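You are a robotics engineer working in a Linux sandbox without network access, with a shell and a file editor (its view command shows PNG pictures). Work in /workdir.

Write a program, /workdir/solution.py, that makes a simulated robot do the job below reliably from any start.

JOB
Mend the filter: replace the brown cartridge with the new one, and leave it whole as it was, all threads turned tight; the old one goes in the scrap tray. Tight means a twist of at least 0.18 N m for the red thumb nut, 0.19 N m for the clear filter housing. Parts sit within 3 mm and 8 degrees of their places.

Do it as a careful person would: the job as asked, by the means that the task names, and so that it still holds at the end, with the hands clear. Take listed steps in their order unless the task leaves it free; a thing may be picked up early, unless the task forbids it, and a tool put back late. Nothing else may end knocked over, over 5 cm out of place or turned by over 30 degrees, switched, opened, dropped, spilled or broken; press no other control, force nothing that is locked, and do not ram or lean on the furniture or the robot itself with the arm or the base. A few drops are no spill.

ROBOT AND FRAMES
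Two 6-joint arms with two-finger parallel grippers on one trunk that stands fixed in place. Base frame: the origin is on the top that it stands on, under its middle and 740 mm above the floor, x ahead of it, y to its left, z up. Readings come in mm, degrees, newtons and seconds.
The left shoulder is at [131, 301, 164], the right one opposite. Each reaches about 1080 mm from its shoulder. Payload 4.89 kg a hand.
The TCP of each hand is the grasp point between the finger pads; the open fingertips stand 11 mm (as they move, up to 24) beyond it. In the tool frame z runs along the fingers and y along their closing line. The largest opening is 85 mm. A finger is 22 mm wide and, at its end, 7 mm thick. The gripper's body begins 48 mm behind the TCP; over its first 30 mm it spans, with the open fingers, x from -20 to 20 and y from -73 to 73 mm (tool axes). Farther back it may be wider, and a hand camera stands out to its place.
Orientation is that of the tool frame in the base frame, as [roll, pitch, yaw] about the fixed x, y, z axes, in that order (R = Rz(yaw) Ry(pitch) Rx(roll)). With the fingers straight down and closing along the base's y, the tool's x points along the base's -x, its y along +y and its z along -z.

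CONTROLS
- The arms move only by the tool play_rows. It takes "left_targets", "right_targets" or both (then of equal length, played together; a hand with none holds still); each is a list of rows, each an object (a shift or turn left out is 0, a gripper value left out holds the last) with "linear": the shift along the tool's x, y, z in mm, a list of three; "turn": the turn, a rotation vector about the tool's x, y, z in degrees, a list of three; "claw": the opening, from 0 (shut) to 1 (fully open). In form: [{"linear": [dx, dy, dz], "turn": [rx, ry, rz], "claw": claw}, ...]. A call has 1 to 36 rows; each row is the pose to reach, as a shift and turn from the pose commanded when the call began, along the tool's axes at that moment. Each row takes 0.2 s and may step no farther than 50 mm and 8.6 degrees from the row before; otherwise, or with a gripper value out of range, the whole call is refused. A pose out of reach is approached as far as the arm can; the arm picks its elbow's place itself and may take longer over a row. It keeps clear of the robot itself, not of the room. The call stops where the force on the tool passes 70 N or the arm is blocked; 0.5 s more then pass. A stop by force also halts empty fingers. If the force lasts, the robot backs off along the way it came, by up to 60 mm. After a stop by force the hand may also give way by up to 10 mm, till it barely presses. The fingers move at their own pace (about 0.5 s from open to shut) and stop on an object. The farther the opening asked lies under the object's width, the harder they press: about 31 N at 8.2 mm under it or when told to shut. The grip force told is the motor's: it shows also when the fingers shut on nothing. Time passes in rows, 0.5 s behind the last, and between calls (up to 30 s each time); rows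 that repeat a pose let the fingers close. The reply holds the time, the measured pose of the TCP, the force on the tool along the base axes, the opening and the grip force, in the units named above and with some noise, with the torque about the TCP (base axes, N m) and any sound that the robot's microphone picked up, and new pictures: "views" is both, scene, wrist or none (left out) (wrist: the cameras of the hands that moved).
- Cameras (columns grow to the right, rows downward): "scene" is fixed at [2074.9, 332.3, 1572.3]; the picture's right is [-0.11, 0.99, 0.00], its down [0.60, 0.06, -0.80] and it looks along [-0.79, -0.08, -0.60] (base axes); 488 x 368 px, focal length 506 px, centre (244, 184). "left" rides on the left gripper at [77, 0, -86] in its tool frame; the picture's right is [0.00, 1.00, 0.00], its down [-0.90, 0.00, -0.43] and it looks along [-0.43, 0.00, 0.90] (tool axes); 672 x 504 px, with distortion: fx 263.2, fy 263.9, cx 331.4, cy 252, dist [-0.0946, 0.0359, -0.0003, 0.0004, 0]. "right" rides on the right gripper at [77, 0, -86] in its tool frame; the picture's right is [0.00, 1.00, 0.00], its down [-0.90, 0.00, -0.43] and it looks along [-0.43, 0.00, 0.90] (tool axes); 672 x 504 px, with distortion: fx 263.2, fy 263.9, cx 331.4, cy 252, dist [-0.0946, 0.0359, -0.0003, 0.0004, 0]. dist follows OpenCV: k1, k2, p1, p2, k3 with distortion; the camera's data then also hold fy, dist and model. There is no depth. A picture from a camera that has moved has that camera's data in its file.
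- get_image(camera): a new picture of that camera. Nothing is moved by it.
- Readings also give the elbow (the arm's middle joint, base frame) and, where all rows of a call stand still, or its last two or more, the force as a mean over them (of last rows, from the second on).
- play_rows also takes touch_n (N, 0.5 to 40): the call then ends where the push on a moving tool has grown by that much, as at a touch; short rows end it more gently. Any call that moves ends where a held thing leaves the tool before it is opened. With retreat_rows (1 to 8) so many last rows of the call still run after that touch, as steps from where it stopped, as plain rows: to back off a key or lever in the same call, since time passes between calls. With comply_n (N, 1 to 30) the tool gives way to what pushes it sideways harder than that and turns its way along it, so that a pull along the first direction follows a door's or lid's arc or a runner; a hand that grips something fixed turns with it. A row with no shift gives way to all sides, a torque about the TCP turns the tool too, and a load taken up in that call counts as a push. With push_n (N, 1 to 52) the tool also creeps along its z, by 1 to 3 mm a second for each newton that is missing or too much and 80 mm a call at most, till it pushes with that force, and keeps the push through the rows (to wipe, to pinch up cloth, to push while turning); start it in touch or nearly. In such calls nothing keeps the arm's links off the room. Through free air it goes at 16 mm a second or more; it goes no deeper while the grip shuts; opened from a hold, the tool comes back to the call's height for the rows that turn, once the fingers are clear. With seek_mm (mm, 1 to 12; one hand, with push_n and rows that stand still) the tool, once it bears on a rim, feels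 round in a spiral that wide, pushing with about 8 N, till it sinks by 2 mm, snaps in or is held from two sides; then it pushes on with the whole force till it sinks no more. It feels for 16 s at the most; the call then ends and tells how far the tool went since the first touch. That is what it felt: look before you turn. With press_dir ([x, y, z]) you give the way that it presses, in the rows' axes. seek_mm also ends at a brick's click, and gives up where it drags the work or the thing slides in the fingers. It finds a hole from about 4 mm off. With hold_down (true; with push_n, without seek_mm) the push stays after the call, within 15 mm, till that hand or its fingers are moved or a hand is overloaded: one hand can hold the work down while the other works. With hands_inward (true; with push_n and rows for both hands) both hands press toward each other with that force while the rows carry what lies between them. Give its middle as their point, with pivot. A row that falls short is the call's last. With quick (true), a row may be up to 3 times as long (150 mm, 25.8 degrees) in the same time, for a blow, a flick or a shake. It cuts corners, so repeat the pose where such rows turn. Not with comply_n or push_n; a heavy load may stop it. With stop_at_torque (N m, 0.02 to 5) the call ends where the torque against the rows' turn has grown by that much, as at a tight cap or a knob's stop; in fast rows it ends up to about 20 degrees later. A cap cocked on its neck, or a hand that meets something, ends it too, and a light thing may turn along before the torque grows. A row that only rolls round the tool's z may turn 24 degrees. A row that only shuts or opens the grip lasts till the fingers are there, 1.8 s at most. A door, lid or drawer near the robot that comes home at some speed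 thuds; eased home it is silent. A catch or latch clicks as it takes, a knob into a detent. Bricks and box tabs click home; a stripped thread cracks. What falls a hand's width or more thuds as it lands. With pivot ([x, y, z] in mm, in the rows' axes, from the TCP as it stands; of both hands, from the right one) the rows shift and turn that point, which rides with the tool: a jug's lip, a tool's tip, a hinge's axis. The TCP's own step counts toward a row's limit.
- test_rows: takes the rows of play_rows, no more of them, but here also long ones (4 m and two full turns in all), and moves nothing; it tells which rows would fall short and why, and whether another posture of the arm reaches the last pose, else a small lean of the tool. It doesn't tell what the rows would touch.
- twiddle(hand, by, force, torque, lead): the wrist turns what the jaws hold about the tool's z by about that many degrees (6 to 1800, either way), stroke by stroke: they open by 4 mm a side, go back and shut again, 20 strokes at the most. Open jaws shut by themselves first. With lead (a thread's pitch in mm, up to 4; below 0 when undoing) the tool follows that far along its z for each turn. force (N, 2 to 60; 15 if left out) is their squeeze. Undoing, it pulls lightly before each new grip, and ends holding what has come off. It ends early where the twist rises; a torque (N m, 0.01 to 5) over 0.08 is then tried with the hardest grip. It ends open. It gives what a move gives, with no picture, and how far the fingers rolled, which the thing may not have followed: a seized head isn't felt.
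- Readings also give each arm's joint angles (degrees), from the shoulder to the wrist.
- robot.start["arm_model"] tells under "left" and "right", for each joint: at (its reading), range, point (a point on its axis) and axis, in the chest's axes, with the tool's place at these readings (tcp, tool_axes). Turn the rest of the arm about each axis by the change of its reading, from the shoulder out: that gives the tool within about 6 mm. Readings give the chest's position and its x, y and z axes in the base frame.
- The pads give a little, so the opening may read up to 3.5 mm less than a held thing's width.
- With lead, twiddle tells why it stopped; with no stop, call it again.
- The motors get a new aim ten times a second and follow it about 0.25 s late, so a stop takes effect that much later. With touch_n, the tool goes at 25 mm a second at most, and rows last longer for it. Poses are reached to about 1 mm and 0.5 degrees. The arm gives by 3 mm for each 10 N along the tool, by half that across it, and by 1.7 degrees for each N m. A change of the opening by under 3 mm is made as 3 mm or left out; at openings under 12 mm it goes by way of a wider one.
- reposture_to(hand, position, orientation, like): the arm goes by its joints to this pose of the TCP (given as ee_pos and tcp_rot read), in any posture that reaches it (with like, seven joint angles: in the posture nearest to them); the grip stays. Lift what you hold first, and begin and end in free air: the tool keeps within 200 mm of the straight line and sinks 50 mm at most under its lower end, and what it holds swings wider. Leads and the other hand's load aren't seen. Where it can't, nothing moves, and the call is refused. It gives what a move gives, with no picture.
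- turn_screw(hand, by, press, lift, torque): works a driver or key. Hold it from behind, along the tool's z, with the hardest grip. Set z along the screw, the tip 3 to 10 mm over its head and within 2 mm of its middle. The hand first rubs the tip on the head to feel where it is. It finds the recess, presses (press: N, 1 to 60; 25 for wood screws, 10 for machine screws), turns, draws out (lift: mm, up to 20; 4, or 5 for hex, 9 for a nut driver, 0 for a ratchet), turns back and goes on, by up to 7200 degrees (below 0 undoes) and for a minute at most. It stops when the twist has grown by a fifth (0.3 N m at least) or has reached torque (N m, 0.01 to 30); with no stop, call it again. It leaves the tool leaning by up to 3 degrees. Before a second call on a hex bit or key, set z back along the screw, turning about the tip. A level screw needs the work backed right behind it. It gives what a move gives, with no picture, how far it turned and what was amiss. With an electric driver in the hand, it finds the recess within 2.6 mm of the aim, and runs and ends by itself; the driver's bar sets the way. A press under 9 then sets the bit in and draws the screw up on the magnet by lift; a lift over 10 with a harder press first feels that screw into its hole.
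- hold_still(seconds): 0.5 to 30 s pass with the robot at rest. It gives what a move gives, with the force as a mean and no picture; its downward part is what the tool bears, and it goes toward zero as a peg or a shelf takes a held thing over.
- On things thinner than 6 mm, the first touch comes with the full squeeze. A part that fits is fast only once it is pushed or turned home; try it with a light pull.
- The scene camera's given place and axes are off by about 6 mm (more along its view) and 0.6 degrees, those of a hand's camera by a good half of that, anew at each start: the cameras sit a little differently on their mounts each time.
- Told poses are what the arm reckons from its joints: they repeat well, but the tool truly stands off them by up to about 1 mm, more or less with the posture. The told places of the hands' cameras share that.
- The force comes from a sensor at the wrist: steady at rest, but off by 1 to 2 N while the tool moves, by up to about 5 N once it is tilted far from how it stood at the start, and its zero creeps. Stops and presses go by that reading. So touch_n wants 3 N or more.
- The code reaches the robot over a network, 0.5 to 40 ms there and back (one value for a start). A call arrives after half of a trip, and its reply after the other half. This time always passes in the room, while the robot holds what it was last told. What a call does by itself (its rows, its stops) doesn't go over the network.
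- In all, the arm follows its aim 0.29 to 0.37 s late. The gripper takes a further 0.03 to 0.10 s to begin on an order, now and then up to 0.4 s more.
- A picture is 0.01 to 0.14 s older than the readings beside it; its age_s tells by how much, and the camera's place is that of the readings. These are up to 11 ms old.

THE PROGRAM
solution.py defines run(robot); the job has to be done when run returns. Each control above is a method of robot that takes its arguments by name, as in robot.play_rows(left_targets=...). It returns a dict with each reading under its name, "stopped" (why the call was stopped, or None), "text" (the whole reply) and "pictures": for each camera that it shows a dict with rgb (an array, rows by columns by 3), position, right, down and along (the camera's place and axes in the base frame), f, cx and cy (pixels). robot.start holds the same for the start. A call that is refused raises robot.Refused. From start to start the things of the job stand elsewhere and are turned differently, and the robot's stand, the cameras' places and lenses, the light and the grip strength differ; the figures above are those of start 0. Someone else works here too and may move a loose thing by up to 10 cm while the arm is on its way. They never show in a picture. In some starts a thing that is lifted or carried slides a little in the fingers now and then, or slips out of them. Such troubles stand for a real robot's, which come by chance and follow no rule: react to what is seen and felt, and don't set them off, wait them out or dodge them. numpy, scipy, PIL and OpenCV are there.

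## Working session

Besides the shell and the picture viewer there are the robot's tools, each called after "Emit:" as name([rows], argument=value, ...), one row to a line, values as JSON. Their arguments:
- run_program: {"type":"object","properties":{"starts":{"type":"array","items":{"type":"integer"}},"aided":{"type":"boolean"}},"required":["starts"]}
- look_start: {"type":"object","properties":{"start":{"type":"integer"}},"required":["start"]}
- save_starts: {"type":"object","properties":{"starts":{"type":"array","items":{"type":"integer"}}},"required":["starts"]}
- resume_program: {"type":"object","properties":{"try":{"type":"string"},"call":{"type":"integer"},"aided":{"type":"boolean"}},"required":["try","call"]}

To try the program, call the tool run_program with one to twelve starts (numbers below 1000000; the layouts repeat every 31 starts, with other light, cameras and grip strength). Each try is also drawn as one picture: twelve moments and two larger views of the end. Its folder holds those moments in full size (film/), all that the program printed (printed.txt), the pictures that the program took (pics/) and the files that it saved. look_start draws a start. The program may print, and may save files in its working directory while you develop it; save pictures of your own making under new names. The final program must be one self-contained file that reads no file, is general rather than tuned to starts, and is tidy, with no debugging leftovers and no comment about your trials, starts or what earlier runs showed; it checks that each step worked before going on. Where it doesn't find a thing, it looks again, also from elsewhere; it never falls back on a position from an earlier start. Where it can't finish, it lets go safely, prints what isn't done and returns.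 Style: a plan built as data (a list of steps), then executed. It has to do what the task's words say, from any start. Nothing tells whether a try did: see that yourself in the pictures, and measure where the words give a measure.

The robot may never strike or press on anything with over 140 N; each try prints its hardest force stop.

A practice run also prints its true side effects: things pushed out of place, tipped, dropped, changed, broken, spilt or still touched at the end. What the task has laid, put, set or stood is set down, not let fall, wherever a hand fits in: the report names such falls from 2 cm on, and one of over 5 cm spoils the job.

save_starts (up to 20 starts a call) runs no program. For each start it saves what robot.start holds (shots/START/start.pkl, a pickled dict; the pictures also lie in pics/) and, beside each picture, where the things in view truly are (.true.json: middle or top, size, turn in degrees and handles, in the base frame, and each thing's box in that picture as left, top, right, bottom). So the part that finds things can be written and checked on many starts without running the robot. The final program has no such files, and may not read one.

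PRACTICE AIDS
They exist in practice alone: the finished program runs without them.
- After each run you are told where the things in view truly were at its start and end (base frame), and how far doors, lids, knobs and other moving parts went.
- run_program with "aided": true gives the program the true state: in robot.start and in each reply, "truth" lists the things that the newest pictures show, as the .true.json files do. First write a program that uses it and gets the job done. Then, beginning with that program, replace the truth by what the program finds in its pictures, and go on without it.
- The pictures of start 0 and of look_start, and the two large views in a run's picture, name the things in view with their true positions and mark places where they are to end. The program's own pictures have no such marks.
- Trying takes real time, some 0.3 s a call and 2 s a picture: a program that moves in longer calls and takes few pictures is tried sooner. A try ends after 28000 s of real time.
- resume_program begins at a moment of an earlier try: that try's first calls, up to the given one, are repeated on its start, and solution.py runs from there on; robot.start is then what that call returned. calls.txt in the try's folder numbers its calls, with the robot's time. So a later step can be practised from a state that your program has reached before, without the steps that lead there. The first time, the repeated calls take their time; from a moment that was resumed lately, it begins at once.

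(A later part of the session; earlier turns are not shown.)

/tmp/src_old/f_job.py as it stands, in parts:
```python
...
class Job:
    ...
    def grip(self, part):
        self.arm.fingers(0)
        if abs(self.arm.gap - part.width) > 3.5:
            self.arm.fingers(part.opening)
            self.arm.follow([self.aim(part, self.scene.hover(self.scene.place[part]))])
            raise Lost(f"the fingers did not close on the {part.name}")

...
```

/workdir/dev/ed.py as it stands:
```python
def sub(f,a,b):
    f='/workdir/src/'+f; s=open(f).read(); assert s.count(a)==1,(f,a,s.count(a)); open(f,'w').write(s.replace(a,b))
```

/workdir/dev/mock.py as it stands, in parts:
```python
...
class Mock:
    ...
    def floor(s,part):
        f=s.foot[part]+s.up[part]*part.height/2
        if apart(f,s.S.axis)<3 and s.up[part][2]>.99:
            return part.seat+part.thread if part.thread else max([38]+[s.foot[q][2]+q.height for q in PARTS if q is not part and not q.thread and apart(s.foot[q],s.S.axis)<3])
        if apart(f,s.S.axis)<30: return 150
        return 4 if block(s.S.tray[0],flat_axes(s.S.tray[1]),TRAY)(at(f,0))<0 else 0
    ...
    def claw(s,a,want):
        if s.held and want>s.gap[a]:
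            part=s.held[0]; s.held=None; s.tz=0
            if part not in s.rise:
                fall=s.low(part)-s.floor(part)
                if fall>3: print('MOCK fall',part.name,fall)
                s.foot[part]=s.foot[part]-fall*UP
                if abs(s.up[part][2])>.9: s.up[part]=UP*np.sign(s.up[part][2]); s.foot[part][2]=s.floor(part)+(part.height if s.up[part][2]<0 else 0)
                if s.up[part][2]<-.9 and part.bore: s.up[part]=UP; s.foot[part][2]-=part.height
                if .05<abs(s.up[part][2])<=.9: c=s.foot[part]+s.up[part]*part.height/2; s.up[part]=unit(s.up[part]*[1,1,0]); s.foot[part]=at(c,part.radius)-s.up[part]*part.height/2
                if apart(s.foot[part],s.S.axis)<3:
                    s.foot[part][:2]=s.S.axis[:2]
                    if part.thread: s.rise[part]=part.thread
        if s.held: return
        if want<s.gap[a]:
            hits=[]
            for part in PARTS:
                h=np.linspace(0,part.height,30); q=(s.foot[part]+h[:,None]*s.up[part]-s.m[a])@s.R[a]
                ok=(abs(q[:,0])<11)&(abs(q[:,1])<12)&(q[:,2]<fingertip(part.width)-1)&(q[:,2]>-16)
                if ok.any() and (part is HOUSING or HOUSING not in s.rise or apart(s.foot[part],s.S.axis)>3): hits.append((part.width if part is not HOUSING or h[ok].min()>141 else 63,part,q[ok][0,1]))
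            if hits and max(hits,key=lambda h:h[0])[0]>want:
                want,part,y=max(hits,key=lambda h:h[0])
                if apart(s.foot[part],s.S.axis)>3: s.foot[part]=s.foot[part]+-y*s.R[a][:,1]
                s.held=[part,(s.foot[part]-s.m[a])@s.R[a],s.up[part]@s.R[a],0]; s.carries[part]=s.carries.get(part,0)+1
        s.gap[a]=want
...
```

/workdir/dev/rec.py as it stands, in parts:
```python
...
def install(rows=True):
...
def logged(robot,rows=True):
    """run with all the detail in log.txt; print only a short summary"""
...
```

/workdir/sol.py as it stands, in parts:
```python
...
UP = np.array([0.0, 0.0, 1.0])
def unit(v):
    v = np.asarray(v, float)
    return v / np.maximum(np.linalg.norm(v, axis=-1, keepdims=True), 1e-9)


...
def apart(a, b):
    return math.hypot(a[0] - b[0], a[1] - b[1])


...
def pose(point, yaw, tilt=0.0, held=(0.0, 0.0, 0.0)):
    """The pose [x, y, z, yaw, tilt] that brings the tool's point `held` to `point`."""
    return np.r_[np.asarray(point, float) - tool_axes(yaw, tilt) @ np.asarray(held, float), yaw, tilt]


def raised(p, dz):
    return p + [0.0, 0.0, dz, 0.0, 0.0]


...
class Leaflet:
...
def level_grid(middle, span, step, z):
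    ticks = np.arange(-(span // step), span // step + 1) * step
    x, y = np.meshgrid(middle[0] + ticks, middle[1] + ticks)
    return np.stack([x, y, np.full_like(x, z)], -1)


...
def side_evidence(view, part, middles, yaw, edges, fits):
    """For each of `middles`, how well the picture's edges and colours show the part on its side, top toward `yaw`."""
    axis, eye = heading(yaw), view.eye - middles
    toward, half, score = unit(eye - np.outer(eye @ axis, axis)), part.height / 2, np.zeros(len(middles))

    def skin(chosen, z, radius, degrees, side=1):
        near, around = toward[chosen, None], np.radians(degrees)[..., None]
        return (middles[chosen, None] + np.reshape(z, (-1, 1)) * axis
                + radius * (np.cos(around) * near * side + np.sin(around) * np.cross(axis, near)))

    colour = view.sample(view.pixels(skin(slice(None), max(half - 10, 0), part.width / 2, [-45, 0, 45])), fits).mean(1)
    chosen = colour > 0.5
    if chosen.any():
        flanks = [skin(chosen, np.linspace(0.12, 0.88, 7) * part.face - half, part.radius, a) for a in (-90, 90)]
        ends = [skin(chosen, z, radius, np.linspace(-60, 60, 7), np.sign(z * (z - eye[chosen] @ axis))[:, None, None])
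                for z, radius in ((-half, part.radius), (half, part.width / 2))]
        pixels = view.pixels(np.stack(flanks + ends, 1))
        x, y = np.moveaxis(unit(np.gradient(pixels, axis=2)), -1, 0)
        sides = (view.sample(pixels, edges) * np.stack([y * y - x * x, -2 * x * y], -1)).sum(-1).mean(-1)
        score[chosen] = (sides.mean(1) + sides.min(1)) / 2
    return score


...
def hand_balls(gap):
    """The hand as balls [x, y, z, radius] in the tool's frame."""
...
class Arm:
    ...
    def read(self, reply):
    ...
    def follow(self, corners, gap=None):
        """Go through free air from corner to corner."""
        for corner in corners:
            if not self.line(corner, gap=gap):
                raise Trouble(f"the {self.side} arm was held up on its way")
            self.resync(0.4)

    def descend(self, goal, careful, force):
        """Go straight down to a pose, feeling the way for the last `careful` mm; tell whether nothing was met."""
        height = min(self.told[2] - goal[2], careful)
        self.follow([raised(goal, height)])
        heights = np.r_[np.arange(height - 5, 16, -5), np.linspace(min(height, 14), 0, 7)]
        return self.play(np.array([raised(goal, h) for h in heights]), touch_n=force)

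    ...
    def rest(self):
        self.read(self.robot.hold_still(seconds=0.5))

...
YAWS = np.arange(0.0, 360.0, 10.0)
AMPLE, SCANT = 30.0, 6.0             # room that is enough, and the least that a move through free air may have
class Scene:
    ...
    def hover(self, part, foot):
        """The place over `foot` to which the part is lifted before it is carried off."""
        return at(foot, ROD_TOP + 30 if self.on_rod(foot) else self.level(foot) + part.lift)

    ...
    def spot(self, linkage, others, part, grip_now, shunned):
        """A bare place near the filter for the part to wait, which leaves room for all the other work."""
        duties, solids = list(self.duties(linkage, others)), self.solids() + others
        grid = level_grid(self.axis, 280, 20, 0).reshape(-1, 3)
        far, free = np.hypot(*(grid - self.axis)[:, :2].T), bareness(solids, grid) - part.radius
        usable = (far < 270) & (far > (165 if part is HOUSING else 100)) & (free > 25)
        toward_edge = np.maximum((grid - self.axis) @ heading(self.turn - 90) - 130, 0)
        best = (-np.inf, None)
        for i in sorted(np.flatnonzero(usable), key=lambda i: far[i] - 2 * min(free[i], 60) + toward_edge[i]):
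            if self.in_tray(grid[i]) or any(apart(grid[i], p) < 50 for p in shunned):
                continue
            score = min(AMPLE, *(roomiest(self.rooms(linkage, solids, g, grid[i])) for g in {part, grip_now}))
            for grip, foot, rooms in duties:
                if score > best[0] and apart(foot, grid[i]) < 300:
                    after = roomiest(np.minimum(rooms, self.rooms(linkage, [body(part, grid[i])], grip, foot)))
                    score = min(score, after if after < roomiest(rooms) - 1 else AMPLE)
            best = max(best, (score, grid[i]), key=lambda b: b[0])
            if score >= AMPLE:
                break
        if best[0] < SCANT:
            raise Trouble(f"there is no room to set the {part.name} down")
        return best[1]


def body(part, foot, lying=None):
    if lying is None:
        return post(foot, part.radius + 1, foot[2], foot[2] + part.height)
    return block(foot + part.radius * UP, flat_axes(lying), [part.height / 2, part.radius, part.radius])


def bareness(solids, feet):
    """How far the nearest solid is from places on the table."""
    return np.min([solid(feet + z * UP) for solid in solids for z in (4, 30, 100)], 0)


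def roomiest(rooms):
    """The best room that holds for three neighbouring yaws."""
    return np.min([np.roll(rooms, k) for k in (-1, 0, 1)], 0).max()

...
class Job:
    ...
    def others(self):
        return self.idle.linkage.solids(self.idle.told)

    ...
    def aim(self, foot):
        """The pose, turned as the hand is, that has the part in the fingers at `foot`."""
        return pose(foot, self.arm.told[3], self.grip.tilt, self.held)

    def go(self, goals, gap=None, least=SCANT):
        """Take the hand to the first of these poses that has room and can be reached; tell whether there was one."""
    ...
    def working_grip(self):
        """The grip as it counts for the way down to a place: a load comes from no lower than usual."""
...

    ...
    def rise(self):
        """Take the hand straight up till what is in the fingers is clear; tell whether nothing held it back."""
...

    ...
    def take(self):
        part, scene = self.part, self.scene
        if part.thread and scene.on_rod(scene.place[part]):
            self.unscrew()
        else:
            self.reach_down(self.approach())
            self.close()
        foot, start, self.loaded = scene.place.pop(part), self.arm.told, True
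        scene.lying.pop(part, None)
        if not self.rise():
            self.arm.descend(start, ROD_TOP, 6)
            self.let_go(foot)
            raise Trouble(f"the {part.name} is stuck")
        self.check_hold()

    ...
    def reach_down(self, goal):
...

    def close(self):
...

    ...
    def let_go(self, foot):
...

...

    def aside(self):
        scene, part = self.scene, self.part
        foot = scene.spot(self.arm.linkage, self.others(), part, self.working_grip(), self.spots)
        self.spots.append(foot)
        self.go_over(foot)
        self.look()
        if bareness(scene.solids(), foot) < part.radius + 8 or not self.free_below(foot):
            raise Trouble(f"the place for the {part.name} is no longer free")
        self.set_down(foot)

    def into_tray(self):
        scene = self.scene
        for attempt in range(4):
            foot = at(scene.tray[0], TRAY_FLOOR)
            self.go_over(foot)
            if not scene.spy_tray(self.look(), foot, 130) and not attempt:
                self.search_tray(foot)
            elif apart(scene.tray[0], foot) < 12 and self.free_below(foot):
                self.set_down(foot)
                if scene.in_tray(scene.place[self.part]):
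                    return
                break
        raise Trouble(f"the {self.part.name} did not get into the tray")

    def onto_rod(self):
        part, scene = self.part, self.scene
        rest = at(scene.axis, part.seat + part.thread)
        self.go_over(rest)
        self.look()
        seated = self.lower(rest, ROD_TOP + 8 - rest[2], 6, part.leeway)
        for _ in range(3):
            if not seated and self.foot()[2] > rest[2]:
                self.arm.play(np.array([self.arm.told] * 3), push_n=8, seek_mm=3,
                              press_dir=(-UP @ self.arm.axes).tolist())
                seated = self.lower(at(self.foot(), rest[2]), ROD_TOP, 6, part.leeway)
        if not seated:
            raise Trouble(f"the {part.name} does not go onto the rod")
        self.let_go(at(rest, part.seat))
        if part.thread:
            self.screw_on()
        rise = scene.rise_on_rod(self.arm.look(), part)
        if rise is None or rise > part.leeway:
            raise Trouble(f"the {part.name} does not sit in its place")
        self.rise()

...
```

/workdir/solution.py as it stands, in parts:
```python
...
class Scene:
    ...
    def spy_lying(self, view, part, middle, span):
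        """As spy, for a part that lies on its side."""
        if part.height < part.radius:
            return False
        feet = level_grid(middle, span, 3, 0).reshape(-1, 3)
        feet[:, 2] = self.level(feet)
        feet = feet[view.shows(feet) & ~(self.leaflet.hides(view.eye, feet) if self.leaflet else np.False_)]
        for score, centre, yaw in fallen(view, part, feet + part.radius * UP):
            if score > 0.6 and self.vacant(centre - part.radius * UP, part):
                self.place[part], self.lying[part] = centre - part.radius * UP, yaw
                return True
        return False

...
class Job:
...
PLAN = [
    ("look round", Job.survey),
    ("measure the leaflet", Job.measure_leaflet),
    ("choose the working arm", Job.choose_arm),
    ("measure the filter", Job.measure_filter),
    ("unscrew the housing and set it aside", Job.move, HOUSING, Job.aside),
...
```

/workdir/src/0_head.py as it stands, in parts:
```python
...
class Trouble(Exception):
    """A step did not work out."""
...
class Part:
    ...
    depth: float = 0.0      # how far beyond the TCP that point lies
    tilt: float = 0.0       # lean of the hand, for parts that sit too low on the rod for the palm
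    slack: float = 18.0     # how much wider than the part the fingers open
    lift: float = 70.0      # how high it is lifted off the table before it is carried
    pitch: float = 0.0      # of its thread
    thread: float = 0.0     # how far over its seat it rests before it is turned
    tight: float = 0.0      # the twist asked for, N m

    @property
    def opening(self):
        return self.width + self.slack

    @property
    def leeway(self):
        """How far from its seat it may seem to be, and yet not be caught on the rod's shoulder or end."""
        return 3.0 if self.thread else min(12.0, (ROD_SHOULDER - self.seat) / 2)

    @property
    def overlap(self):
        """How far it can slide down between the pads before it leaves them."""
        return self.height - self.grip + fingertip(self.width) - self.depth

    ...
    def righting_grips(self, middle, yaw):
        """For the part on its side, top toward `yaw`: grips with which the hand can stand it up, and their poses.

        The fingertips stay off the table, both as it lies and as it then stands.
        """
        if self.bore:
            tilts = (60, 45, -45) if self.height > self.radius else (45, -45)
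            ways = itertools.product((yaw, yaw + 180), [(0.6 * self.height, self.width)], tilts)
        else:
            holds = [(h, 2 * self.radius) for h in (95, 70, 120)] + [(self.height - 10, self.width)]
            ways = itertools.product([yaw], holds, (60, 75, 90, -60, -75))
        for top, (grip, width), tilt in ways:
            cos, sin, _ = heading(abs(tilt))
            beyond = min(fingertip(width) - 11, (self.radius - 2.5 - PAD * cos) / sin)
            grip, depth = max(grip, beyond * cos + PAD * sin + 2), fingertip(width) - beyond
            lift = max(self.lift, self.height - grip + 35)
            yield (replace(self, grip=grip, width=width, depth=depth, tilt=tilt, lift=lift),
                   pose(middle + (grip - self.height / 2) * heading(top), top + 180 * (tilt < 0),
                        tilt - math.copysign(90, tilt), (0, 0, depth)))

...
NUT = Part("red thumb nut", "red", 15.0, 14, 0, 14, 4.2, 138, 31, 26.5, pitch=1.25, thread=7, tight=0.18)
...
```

```bash
cd /workdir && export OMP_NUM_THREADS=1; python3 - <<'E'
import re,inspect,sys
sys.path.insert(0,'.')
import sol
s=inspect.getsource(sol.side_evidence)
a=s.replace("""        pixels = view.pixels(np.stack(flanks + ends, 1))
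""","""        if part.height < part.radius:
            ends.append(skin(chosen, 0, part.radius, np.linspace(-60, 60, 7)) + half * np.sign(eye[chosen] @ axis)[:, None, None] * axis)
        pixels = view.pixels(np.stack(flanks + ends, 1))
""")
open('/tmp/vA.py','w').write(a)
c=s.replace("chosen = colour > 0.5","chosen = (colour > 0.5) & (np.abs(unit(eye) @ axis) < (0.5 if part.height < part.radius else 1))")
open('/tmp/vC.py','w').write(c)
E
(python3 dev/evedge.py /tmp/vA.py > /tmp/A.txt 2>&1 &); python3 dev/evedge.py /tmp/vC.py > /tmp/C.txt; sleep 8; sed 's/np.float64//g' /tmp/A.txt /tmp/C.txt
```

```text
along 0.0-0.2 n 77 hit 74 standing-false 0 yaw err [2. 2. 2. 2. 2. 2. 2. 2.] pos [3.2 3.  2.2 2.2 2.2] missed [('345/v060e', 'teal', (0.43)), ('345/v090e', 'blue', (0.52)), ('345/v091e', 'blue', (0.54))]
along 0.2-0.4 n 27 hit 27 standing-false 2 yaw err [5. 5. 2. 2. 2. 2. 2. 2.] pos [3.  2.2 2.2 2.2 2.2] missed []
along 0.4-0.6 n 9 hit 9 standing-false 3 yaw err [2. 2. 2. 2. 0. 0. 0. 0.] pos [2.2 1.4 1.  1.  1. ] missed []
along 0.6-1.0 n 18 hit 16 standing-false 3 yaw err [20. 10.  8.  5.  5.  5.  2.  2.] pos [3. 3. 3. 3. 3.] missed [('0/v084e', 'blue', (0.6)), ('0/v095', 'blue', (0.58))]
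flat n 46 standing found 43 false lying 0 both wrong 0 [((0.52), '101/v084', 'teal', 41), ((0.5), '101/v087', 'teal', 39), ((0.5), '0/v102', 'red ', 49), ((0.49), '0/v096', 'teal', 45), ((0.49), '345/v111', 'teal', 49), ((0.49), '101/v057e', 'red ', 35), ((0.46), '345/v078', 'teal', 34), ((0.45), '101/v051e', 'red ', 43)]
along 0.0-0.2 n 77 hit 74 standing-false 0 yaw err [5. 2. 2. 2. 2. 2. 2. 2.] pos [3.  2.2 2.2 2.2 2.2] missed [('345/v060e', 'teal', (0.42)), ('345/v090e', 'blue', (0.53)), ('345/v091e', 'blue', (0.54))]
along 0.2-0.4 n 27 hit 27 standing-false 2 yaw err [5. 2. 2. 2. 2. 0. 0. 0.] pos [3.2 2.2 2.2 2.2 2.2] missed []
along 0.4-0.6 n 9 hit 9 standing-false 3 yaw err [2. 2. 2. 2. 0. 0. 0. 0.] pos [2.2 2.  1.4 1.4 1. ] missed []
along 0.6-1.0 n 18 hit 0 standing-false 3 yaw err [] pos [] missed [('0/v034e', 'red ', (0.6)), ('0/v044', 'red ', (0.57)), ('0/v058e', 'teal', (0.43)), ('0/v068', 'teal', (0.44)), ('0/v084e', 'blue', (0.35)), ('0/v093', 'blue', (0.41))]
flat n 46 standing found 43 false lying 21 both wrong 0 [((0.75), '101/v060', 'red ', 35), ((0.72), '101/v057e', 'red ', 35), ((0.72), '101/v045', 'red ', 24), ((0.72), '0/v063e', 'red ', 35), ((0.71), '101/v027', 'red ', 24), ((0.71), '101/v090', 'red ', 35), ((0.71), '101/v081', 'red ', 25), ((0.69), '0/v102', 'red ', 49)]
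```

```bash
cd /workdir && export OMP_NUM_THREADS=1; cat dev/ed.py; python3 - <<'E'
import sys; sys.path.insert(0,'dev')
from ed import sub
sub('0_head.py',"""    @property
    def leeway(self):""","""    @property
    def flat(self):
        return self.height < self.radius

    @property
    def leeway(self):""")
sub('0_head.py',"""            tilts = (60, 45, -45) if self.height > self.radius else (45, -45)
""","""            tilts = (-45,) if self.flat else (60, 45, -45)
""")
sub('b2_find.py',"""        pixels = view.pixels(np.stack(flanks + ends, 1))
""","""        if part.flat:                # only the rim of its near face tells it from one that lies flat
            near_face = half * np.sign(eye[chosen] @ axis)[:, None, None] * axis
            ends.append(near_face + skin(chosen, 0, part.radius, np.linspace(-60, 60, 7)))
        pixels = view.pixels(np.stack(flanks + ends, 1))
""")
sub('e_scene.py',"""            raise Trouble(f"there is no room to set the {part.name} down")
        return best[1]
""","""            raise Trouble(f"there is no room to set the {part.name} down")
        return best[1]

    def clearing(self, linkage, others, part):
        \"\"\"A bare place and a direction in which the part can be tipped onto its edge, and taken from both sides.\"\"\"
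        solids, grid = self.solids() + others, level_grid(self.axis, 240, 40, 0).reshape(-1, 3)
        far = np.hypot(*(grid - self.axis)[:, :2].T)
        best = (0, None)
        for foot in grid[(far < 270) & (bareness(solids, grid) > part.radius + 35)]:
            for yaw in YAWS[::3]:
                (grip, on_edge), (_, opposite) = part.righting_grips(foot + part.radius * UP, yaw)
                poses = np.array([pose(foot, on_edge[3], grip.tilt, grip.held), on_edge, opposite])
                room = linkage.room(np.r_[poses, raised(poses, grip.lift)], solids, hand_balls(grip.opening)).min()
                best = max(best, (min(room, 2 * AMPLE), (foot, yaw)), key=lambda b: b[0])
        if best[0] < SCANT:
            raise Trouble(f"there is no room to turn the {part.name} over")
        return best[1]
""")
sub('f_job.py',"""    def aside(self):
        scene, part = self.scene, self.part
        foot = scene.spot(self.arm.linkage, self.others(), part, self.working_grip(), self.spots)
        self.spots.append(foot)
""","""    def aside(self, foot=None):
        scene, part = self.scene, self.part
        if foot is None:
            foot = scene.spot(self.arm.linkage, self.others(), part, self.working_grip(), self.spots)
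        self.spots.append(foot)
""")
sub('f_job.py',"""    def into_tray(self):""","""    def onto_edge(self):
        \"\"\"Tip the load onto its edge, and shun this side of it: stood up from the other one, it is turned over.\"\"\"
        part, scene, arm = self.part, self.scene, self.arm
        foot, yaw = scene.clearing(arm.linkage, self.others(), part)
        self.aside(foot)
        foot = scene.place[part]
        self.grip, goal = next(part.righting_grips(foot + part.radius * UP, yaw))
        self.held = self.grip.held
        if not self.go([pose(scene.hover(part, foot), goal[3], self.grip.tilt, self.held)], self.grip.opening):
            raise Trouble(f"the hand has no room to turn the {part.name} over")
        goal[3] = arm.told[3]
        self.reach_down(self.aim(foot))
        self.close()
        self.take_up()
        arm.follow([raised(goal, part.lift)])
        arm.descend(raised(goal, -5), 25, 4)
        self.let_go(foot)
        scene.lying[part] = yaw
        self.mishaps += [goal] * 2

    def into_tray(self):""")
sub('f_job.py',"""            self.close()
        foot, start, self.loaded = scene.place.pop(part), self.arm.told, True
""","""            self.close()
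        self.take_up()

    def take_up(self):
        part, scene = self.part, self.scene
        foot, start, self.loaded = scene.place.pop(part), self.arm.told, True
""")
sub('f_job.py',"""        if not seated:
            raise Trouble(f"the {part.name} does not go onto the rod")
""","""        if not seated and part is NUT and self.foot()[2] < rest[2]:
            self.rise()
            self.onto_edge()
            raise Trouble(f"the {part.name} slid past its thread and has to be turned over")
        if not seated:
            raise Trouble(f"the {part.name} does not go onto the rod")
""")
E
python3 - <<'E'
s=open('/workdir/dev/mock.py').read()
s=s.replace("""        if apart(f,s.S.axis)<30: return 150""","""        if apart(f,s.S.axis)<3 and part is NUT and s.up[part][2]<-.99: return 138
        if apart(f,s.S.axis)<30: return 150""")
s=s.replace("if s.up[part][2]<-.9 and part.bore:","if s.up[part][2]<-.9 and part.bore and part is not NUT:")
open('/workdir/dev/mock.py','w').write(s)
E
python3 dev/build.py; awk 'length>120' sol.py; (dev/m.sh 4 drop:NUT:60:flip > /tmp/m1.txt &) ; dev/m.sh 9 drop:DISC:60:lie drop:NUT:60:lie; sleep 30; cat /tmp/m1.txt
```

```text
def sub(f,a,b):
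    f='/workdir/src/'+f; s=open(f).read(); assert s.count(a)==1,(f,a,s.count(a)); open(f,'w').write(s.replace(a,b))
 1 MOCK drop red thumb nut [307.2 -44.5  15. ]
 1 Trouble: what the hand held slipped out of it.
 1 Trouble: the fingers did not close on the red thumb nut.
 1 MOCK drop teal disc [153.9 -51.2  23.4]
 1 Trouble: what the hand held slipped out of it.
 1 Trouble: the fingers did not close on the teal disc.
 1 END ['9', 'drop:DISC:60:lie', 'drop:NUT:60:lie'] t 809 pics 72 cpu 207 least room [7.4, 308, [86.0, -123.0, 41.0, -0.0, 45.0]] rise [-0.11, -0.07] [[0, 0, 26], [0, 0, 138], [0, 0, 127], [0, 0, 89], [0, 0, 78], [185, 180, 4], [0, 0, 38]]
 1 MOCK drop red thumb nut [349.5 -51.2  14. ]
 1 Trouble: what the hand held slipped out of it.
 1 Trouble: the red thumb nut slid past its thread and has to be turned over.
 1 END ['4', 'drop:NUT:60:flip'] t 743 pics 64 cpu 160 least room [17.8, 362, [155.0, -278.0, 46.0, -160.0, 30.0]] rise [-0.11, -0.07] [[0, 0, 26], [0, 0, 138], [0, 0, 127], [0, 0, 89], [0, 0, 78], [-80, -280, 4], [0, 0, 38]]
```

```bash
cd /workdir && grep -nE "MOCK|Trouble|over_lying|spy_lying|spy |^Done|lower|fallen" /tmp/mock_9.txt | cut -c1-190 | sed -n '/measure the nut/,/set the disc/p' | head -50
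```

```text
22:Done: measure the nut
24:MOCK drop red thumb nut [307.2 -44.5  15. ]
26:Trouble: what the hand held slipped out of it.
27:    spy v25 nut False [298. -33.   0.]  TRUE (array([314., -42.,   8.]), 90)
28:      fallen 0.86 [314. -41.  15.] 20; 0.42 [314. -43.  15.] 40;
29:    spy_lying v25 nut True [314. -41.   0.] 20.0 TRUE (array([314., -42.,   8.]), 90)
30:      fallen 0.97 [314. -42.  15.] 20;
31:    spy_lying v26 nut True [314. -42.   0.] 20.0 TRUE (array([314., -42.,   8.]), 90)
32:    over_lying [314. -41.   0.] grip 15 w 14 tilt 20 r 17 [315.6 -45.5  98.2 110.   20. ] -> [315.6 -46.5  28.2 110.   20. ]
33:Trouble: the fingers did not close on the red thumb nut.
34:      fallen 0.88 [321. -39.  15.] 20;
35:    spy_lying v27 nut True [321. -39.   0.] 20.0 TRUE (array([321., -40.,   8.]), 90)
36:      fallen 0.77 [320. -39.  15.] 20;
37:    spy_lying v28 nut True [320. -39.   0.] 20.0 TRUE (array([321., -40.,   8.]), 90)
38:    over_lying [321. -39.   0.] grip 15 w 31 tilt 20 r 17 [316.5 -40.6  98.2 380.   20. ] -> [315.5 -40.6  28.2 380.   20. ]
41:    lower [ 106. -123.    0.] 45 4 8 -> True 
42:    spy v30 nut False [ 106. -123.    0.]  TRUE (array([ 106., -123.,    8.]), 90)
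43:      fallen 0.77 [ 106. -122.   15.] 180; 0.77 [ 106. -122.   15.] 0;
44:    spy_lying v30 nut True [ 106. -122.    0.] 180.0 TRUE (array([ 106., -123.,    8.]), 90)
45:      fallen 0.87 [ 105. -123.   15.] 180; 0.86 [ 105. -123.   15.] 0;
46:    spy_lying v31 nut True [ 105. -123.    0.] 180.0 TRUE (array([ 106., -123.,    8.]), 90)
47:    over_lying [ 106. -122.    0.] grip 14 w 31 tilt -45 r 15 [  86.7 -122.    96.8  360.    45. ] -> [  85.7 -123.    26.8  360.    45. ]
50:    lower [ 306. -103.    0.] 45 4 8 -> True 
51:    spy v33 nut True [ 306.  -103.1    0. ]  TRUE (array([ 306., -103.,    0.]), 0)
53:    spy v34 nut True [ 306. -103.    0.]  TRUE (array([ 306., -103.,    0.]), 0)
57:    lower [366. -63.   0.] 45 4 8 -> True 
58:    spy v36 nut True [366. -63.   0.]  TRUE (array([366., -63.,   0.]), 0)
59:Done: unscrew the nut and set it aside
62:MOCK drop teal disc [153.9 -51.2  23.4]
64:Trouble: what the hand held slipped out of it.
65:    spy v37 disc False [157.4 -45.8   0. ]  TRUE (array([159. , -49. ,  17.5]), 90)
66:      fallen 0.90 [159.4 -48.8  23.4] 20;
67:    spy_lying v37 disc True [159.4 -48.8   0. ] 20.0 TRUE (array([159. , -49. ,  17.5]), 90)
68:      fallen 0.92 [158.4 -48.8  23.4] 20;
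69:    spy_lying v38 disc True [158.4 -48.8   0. ] 20.0 TRUE (array([159. , -49. ,  17.5]), 90)
70:    over_lying [159.4 -48.8   0. ] grip 23 w 11 tilt 0 r 24 [159.4 -48.8 107.4 110.   -0. ] -> [158.4 -48.8  37.4 110.    0. ]
71:Trouble: the fingers did not close on the teal disc.
72:      fallen 0.90 [164.4 -47.8  23.4] 20;
73:    spy_lying v39 disc True [164.4 -47.8   0. ] 20.0 TRUE (array([164. , -48. ,  17.5]), 90)
74:      fallen 0.86 [163.4 -47.8  23.4] 20;
75:    spy_lying v40 disc True [163.4 -47.8   0. ] 20.0 TRUE (array([164. , -48. ,  17.5]), 90)
76:    over_lying [164.4 -47.8   0. ] grip 23 w 47 tilt 20 r 24 [159.9 -49.5 106.5 380.   20. ] -> [158.9 -49.5  36.5 380.   20. ]
79:    lower [  46. -143.    0.] 45 4 8 -> True 
80:    spy v42 disc False [  46. -143.    0.]  TRUE (array([  46. , -143. ,   17.5]), 90)
81:      fallen 0.87 [  46.  -143.    23.4] 180; 0.87 [  46.  -143.    23.4] 0;
82:    spy_lying v42 disc True [  46. -143.    0.] 180.0 TRUE (array([  46. , -143. ,   17.5]), 90)
83:      fallen 0.85 [  46.  -143.    23.4] 0; 0.85 [  46.  -143.    23.4] 180;
84:    spy_lying v43 disc True [  46. -143.    0.] 0.0 TRUE (array([  46. , -143. ,   17.5]), 90)
85:    over_lying [  46. -143.    0.] grip 17 w 47 tilt -45 r 23 [  65.2 -143.   101.1  180.    45. ] -> [  65.2 -143.    31.1  180.    45. ]
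88:    lower [ 306. -143.    0.] 45 4 8 -> True 
```

```bash
cd /workdir && cat > dev/stub_flip.py <<'E'
import sys; sys.path[:0]=['/workdir','/workdir/dev']
import rec, edge, sol
def run(robot):
    edge.install((sol.DISC,sol.SPACER),False); aside=sol.Job.aside; done=[]
    def flip(self,foot=None):
        if self.part is sol.NUT and not done:
            done.append(1); self.onto_edge(); raise sol.Trouble('flipped on purpose')
        return aside(self,foot)
    sol.Job.aside=flip
    sol.PLAN[:]=[tuple(flip if x is aside else x for x in p) for p in sol.PLAN]
    rec.logged(robot)
E
cp dev/stub_flip.py solution.py
```

```text
(no output)
```

Emit:
run_program(starts=[345,313,322,20], aided=true)

```text
start 345: the program ran to its end; ended at 1258 s after 615 calls; force stops 0; side effects: none; picture: runs/035_start345/film.png
truly, at the start (base frame, mm): blue spacer ring middle [230.0, 0.0, 83.0], turned -90.0 degrees; black carbon block middle [230.0, 0.0, 108.0], turned -90.0 degrees; teal pressure disc middle [230.0, 0.0, 132.0], turned -90.0 degrees; clear filter housing middle [230.0, 0.0, 107.0], turned -90.0 degrees; brown cartridge middle [230.0, 0.0, 58.0], turned -90.0 degrees; leaflet middle [478.0, 237.0, 133.0], turned -85.0 degrees
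truly, at the end (base frame, mm): new cartridge middle [230.0, 0.0, 58.0], turned -90.0 degrees; blue spacer ring middle [230.0, 0.0, 83.0], turned 157.0 degrees; black carbon block middle [230.0, 1.0, 108.0], turned -88.0 degrees; teal pressure disc middle [230.0, -1.0, 132.0], turned -175.0 degrees; clear filter housing middle [230.0, 0.0, 107.0], turned -83.0 degrees; brown cartridge middle [129.0, -222.0, 24.0], turned -171.0 degrees
Trouble: the red thumb nut slid past its thread and has to be turned over.
Done: take the hand away

start 313: the program ran to its end; ended at 1203 s after 573 calls; force stops 0; side effects: none; picture: runs/035_start313/film.png
truly, at the start (base frame, mm): new cartridge middle [323.0, -72.0, 20.0], turned 74.0 degrees; blue spacer ring middle [226.0, -14.0, 83.0], turned 45.0 degrees; black carbon block middle [226.0, -14.0, 108.0], turned 45.0 degrees; teal pressure disc middle [226.0, -14.0, 132.0], turned 45.0 degrees; clear filter housing middle [226.0, -14.0, 107.0], turned 45.0 degrees; brown cartridge middle [226.0, -14.0, 58.0], turned 45.0 degrees; filter scrap top [490.0, 179.0, 4.0], turned 68.0 degrees; scrap tray middle [490.0, 179.0, 18.0], turned 68.0 degrees
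truly, at the end (base frame, mm): new cartridge middle [226.0, -14.0, 58.0], turned 41.0 degrees; blue spacer ring middle [226.0, -14.0, 83.0], turned 55.0 degrees; black carbon block middle [226.0, -15.0, 108.0], turned 45.0 degrees; teal pressure disc middle [226.0, -14.0, 132.0], turned 36.0 degrees; red thumb nut middle [226.0, -14.0, 145.0], turned -25.0 degrees; clear filter housing middle [273.0, -302.0, 33.0], turned -37.0 degrees; brown cartridge middle [489.0, 178.0, 24.0], turned 95.0 degrees; filter scrap top [490.0, 179.0, 4.0], turned 68.0 degrees
Trouble: the red thumb nut slid past its thread and has to be turned over.
. t1171 [ 227.7 -193.4  237.6  310.1    0. ] at [ 227.6 -193.8  237.4] gap 0.0 SLIP stopped in row 8 (right hand): the held thing 
Trouble: what the hand held slipped out of it.
Trouble: the hand has no room to pick up the toppled clear housing.
Trouble: the hand has no room to pick up the toppled clear housing.
Trouble: the hand has no room to pick up the toppled clear housing.
Trouble: the hand has no room to pick up the toppled clear housing.
Trouble: the hand has no room to pick up the toppled clear housing.
Not done: screw the housing on tight; take the hand away.

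start 322: the program ran to its end; ended at 919 s after 343 calls; force stops 0; side effects: none; picture: runs/035_start322/film.png
truly, at the start (base frame, mm): new cartridge middle [53.0, -286.0, 20.0], turned -124.0 degrees; blue spacer ring middle [50.0, -120.0, 83.0], turned 45.0 degrees; black carbon block middle [50.0, -120.0, 108.0], turned 45.0 degrees; teal pressure disc middle [50.0, -120.0, 132.0], turned 45.0 degrees; clear filter housing middle [50.0, -120.0, 107.0], turned 45.0 degrees; brown cartridge middle [50.0, -120.0, 58.0], turned 45.0 degrees
truly, at the end (base frame, mm): 
Trouble: the hand has no free way with the red thumb nut.
Trouble: there is no room to set the blue spacer down.
Trouble: there is no room to set the blue spacer down.
Trouble: there is no room to set the blue spacer down.
Trouble: there is no room to set the blue spacer down.
Trouble: there is no room to set the blue spacer down.
Stopped: it did not work in 6 attempts.
Not done: set the spacer aside; put the brown cartridge in the scrap tray; put the new cartridge on; put the spacer back; put the

start 20: the program ran to its end; ended at 1399 s after 600 calls; force stops 0; side effects: none; picture: runs/035_start20/film.png
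truly, at the start (base frame, mm): new cartridge middle [19.0, -266.0, 20.0], turned 160.0 degrees; blue spacer ring middle [50.0, -120.0, 83.0], turned 45.0 degrees; black carbon block middle [50.0, -120.0, 108.0], turned 45.0 degrees; teal pressure disc middle [50.0, -120.0, 132.0], turned 45.0 degrees; clear filter housing middle [50.0, -120.0, 107.0], turned 45.0 degrees; brown cartridge middle [50.0, -120.0, 58.0], turned 45.0 degrees; filter scrap top [125.0, 147.0, 4.0], turned 66.0 degrees
truly, at the end (base frame, mm): new cartridge middle [49.0, -120.0, 58.0], turned -121.0 degrees; blue spacer ring middle [50.0, -119.0, 84.0], turned -177.0 degrees; black carbon block middle [50.0, -121.0, 108.0], turned 44.0 degrees; teal pressure disc middle [50.0, -120.0, 133.0], turned 54.0 degrees; red thumb nut middle [-110.0, -120.0, 7.0], turned 141.0 degrees; clear filter housing middle [283.0, -64.0, 32.0], turned -29.0 degrees; brown cartridge middle [119.0, 151.0, 24.0], turned -165.0 degrees; filter scrap top [125.0, 147.0, 4.0], turned 66.0 degrees; leaflet middle [-281.0, -120.0, 133.0], turned 54.0 degrees; scrap tray middle [125.0, 147.0, 18.0], turned 66.0 degrees
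Trouble: the fingers met something on their way to the teal disc.
Trouble: the fingers met something on their way to the teal disc.
Trouble: the right arm was held up on its way.
Trouble: the right arm was held up on its way.
Trouble: the right arm was held up on its way.
Trouble: the right arm was held up on its way.
Trouble: the right arm was held up on its way.
Trouble: the right arm was held up on its way.
Not done: screw the nut on tight; screw the housing on tight; take the hand away.
```

```bash
cd /workdir && cp keep/sol_v5.py solution.py; sed -n '/Done: screw the nut/,$p' runs/035_start313/log.txt | grep -vE "^        \. " | cut -c1-200 | head -40
```

```text
Done: screw the nut on tight
    over [ 227.9 -191.     0. ] tilt 0.0 yaw 310 room 64 of 64
    spy v74 housing True [ 227.7 -193.4    0. ]  TRUE (array([ 228. , -193. ,    0.5]), 0)
Trouble: what the hand held slipped out of it.
    spy v75 housing False [ 228.  -193.8    0. ]  TRUE (array([ 273. , -302. ,  -47.5]), 90)
      fallen 0.94 [ 272.3 -300.9   31.7] 234; 0.51 [ 274.3 -298.9   31.7] 54; 0.34 [ 265.3 -296.9   31.7] 247;
    spy_lying v75 housing True [ 272.3 -300.9    0. ] 234.0 TRUE (array([ 273. , -302. ,  -47.5]), 90)
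Trouble: the hand has no room to pick up the toppled clear housing.
      fallen 0.95 [ 272.  -300.6   31.7] 234; 0.61 [ 274.  -297.6   31.7] 56; 0.32 [ 259.  -294.6   31.7] 252;
    spy_lying v76 housing True [ 272.  -300.6    0. ] 234.0 TRUE (array([ 273. , -302. ,  -47.5]), 90)
Trouble: the hand has no room to pick up the toppled clear housing.
      fallen 0.94 [ 272.  -300.5   31.7] 234; 0.60 [ 274.  -298.5   31.7] 52; 0.28 [ 261.  -296.5   31.7] 255;
    spy_lying v77 housing True [ 272.  -300.5    0. ] 234.0 TRUE (array([ 273. , -302. ,  -47.5]), 90)
Trouble: the hand has no room to pick up the toppled clear housing.
      fallen 0.94 [ 272.  -300.5   31.7] 234; 0.62 [ 275.  -298.5   31.7] 55; 0.27 [ 280.  -308.5   31.7] 223;
    spy_lying v78 housing True [ 272.  -300.5    0. ] 234.0 TRUE (array([ 273. , -302. ,  -47.5]), 90)
Trouble: the hand has no room to pick up the toppled clear housing.
      fallen 0.94 [ 272.  -300.5   31.7] 234; 0.60 [ 274.  -298.5   31.7] 51; 0.33 [ 280.  -303.5   31.7] 44;
    spy_lying v79 housing True [ 272.  -300.5    0. ] 234.0 TRUE (array([ 273. , -302. ,  -47.5]), 90)
Trouble: the hand has no room to pick up the toppled clear housing.
Stopped: it did not work in 6 attempts.
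Not done: screw the housing on tight; take the hand away.
```

View /workdir/runs/035_start313/film.png

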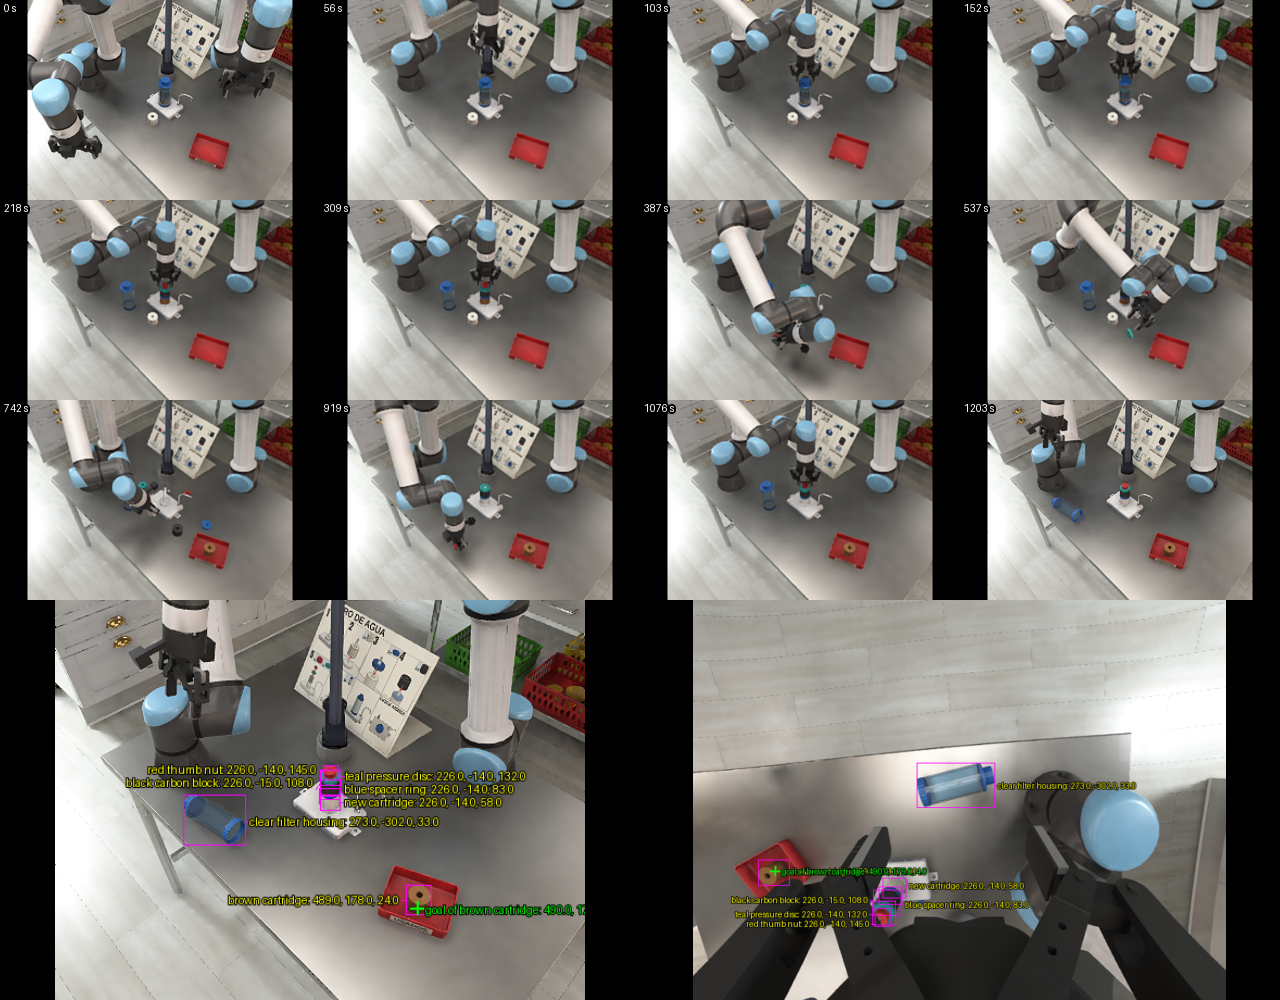

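```bash
cd /workdir && export OMP_NUM_THREADS=1; cat dev/plansim.py | head -40; grep -E "arrange|calibrate|leaflet \(" runs/035_start313/log.txt | cut -c1-300 | tail -6
```

```text
"""offline test of the planner on the true layouts"""
import sys; sys.path[:0]=['/workdir','/workdir/dev']
import pickle, glob, json, numpy as np, time, types
from sol import *
if __name__=="__main__": np.set_printoptions(precision=0,suppress=True,linewidth=200)
LEAF={16:(-262,-22,39),0:(-208,59,39),1:(-312,-62,44),5:(-290,-150,64),18:(-187,-184,95),26:(-204,106,38)}
def layout(s):
    st=pickle.load(open(f'shots/{s}/start.pkl','rb')); T={}
    for c in ('scene','left','right'):
        for th in json.load(open(f'shots/{s}/pics/000_{c}.true.json'))['things']: T[th['name']]=th
    S=Scene(); h=T['clear filter housing']; S.axis=at(h['centre'],0); S.turn=h['yaw']; A=flat_axes(S.turn)
    for p in (HOUSING,NUT,DISC,CARBON,SPACER,OLD): S.place[p]=at(S.axis,p.seat)
    S.place[NEW]=at(T['new cartridge']['centre'],0)
    t=T.get('filter scrap'); S.tray=(at(t['top'],0),t['yaw']) if t else (S.axis+A@[280,-80,0],S.turn)
    if 'leaflet' in T: L=(*T['leaflet']['centre'][:2],T['leaflet']['yaw'])
    elif s in LEAF: L=LEAF[s]
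    else: L=(*(S.axis+A@[-290,300,0])[:2],S.turn)
    S.leaflet=Leaflet(at(L,0)-96.5*heading(L[2]+90),L[2],225,True)
    return st,S
def arms(st):
    R=types.SimpleNamespace(start=dict(st,stopped=None)); A=[Arm(R,s) for s in ('left','right')]
    for a in A:
        W=a.linkage.wrist_at(a.linkage.swing(a.told),480,700); a.told=pose(W,180+math.degrees(math.atan2(W[1],W[0]+400)),50,(0,0,-242))
    return A
if __name__=='__main__':
  import sol,os; sol.SHY=float(os.environ.get('SHY',sol.SHY))
  for s in map(int,sys.argv[1:]):
    t0=time.time(); st,S=layout(s); A=arms(st)
    opts=[(arrange(S,w,i),w,i) for w,i in (A,A[::-1])]
    (sc,way),w,i=max(opts,key=lambda o:o[0][0]); sw=i.linkage.swing(i.told); i.told=way[-1]; others=i.linkage.solids(i.told)
    print(s,w.side,np.array([o[0][0] for o in opts]),'idle swing %.0f->%.0f'%(sw,i.linkage.swing(i.told)),'stroke',np.array(S.stroke(w.linkage,others)),end=' ')
    del S.place[HOUSING]
    for p in (HOUSING,NUT,DISC,CARBON,SPACER):
        S.place.pop(p,None)
        try: S.place[p]=S.spot(w.linkage,others,p,p,[]); print((S.place[p]-S.axis)[:2],end='')
        except Trouble as e: print('NOSPOT',end='')
    print(' rooms',np.array([r.max() for p,f,r in S.duties(w.linkage,others)]),'%.0fs'%(time.time()-t0))
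    leaflet (array([-208. ,   83.5,    0. ]), '40', '226', True) TRUE None
    leaflet (array([-207. ,   84.3,    0. ]), '40', '220', True) TRUE None
    arrange -> (-183.55,arr) [4s]
    arrange -> (-11.50,arr) [3s]
    calibrate ((v13,housing),(v14,housing),(v15,housing),(v16,housing)) [222.5 -10.    0. ] -> ([226.  -14.3   0. ],[-1.6  4.  -5.  -0.  -0.   0. ],0.24) 
    calibrate ((v13,housing),(v14,housing),(v15,housing),(v16,housing)) [226.  -14.3   0. ] -> ([226.  -14.3   0. ],[-1.9  3.3 -4.6 -0.  -0.   0. ],0.26) 
```

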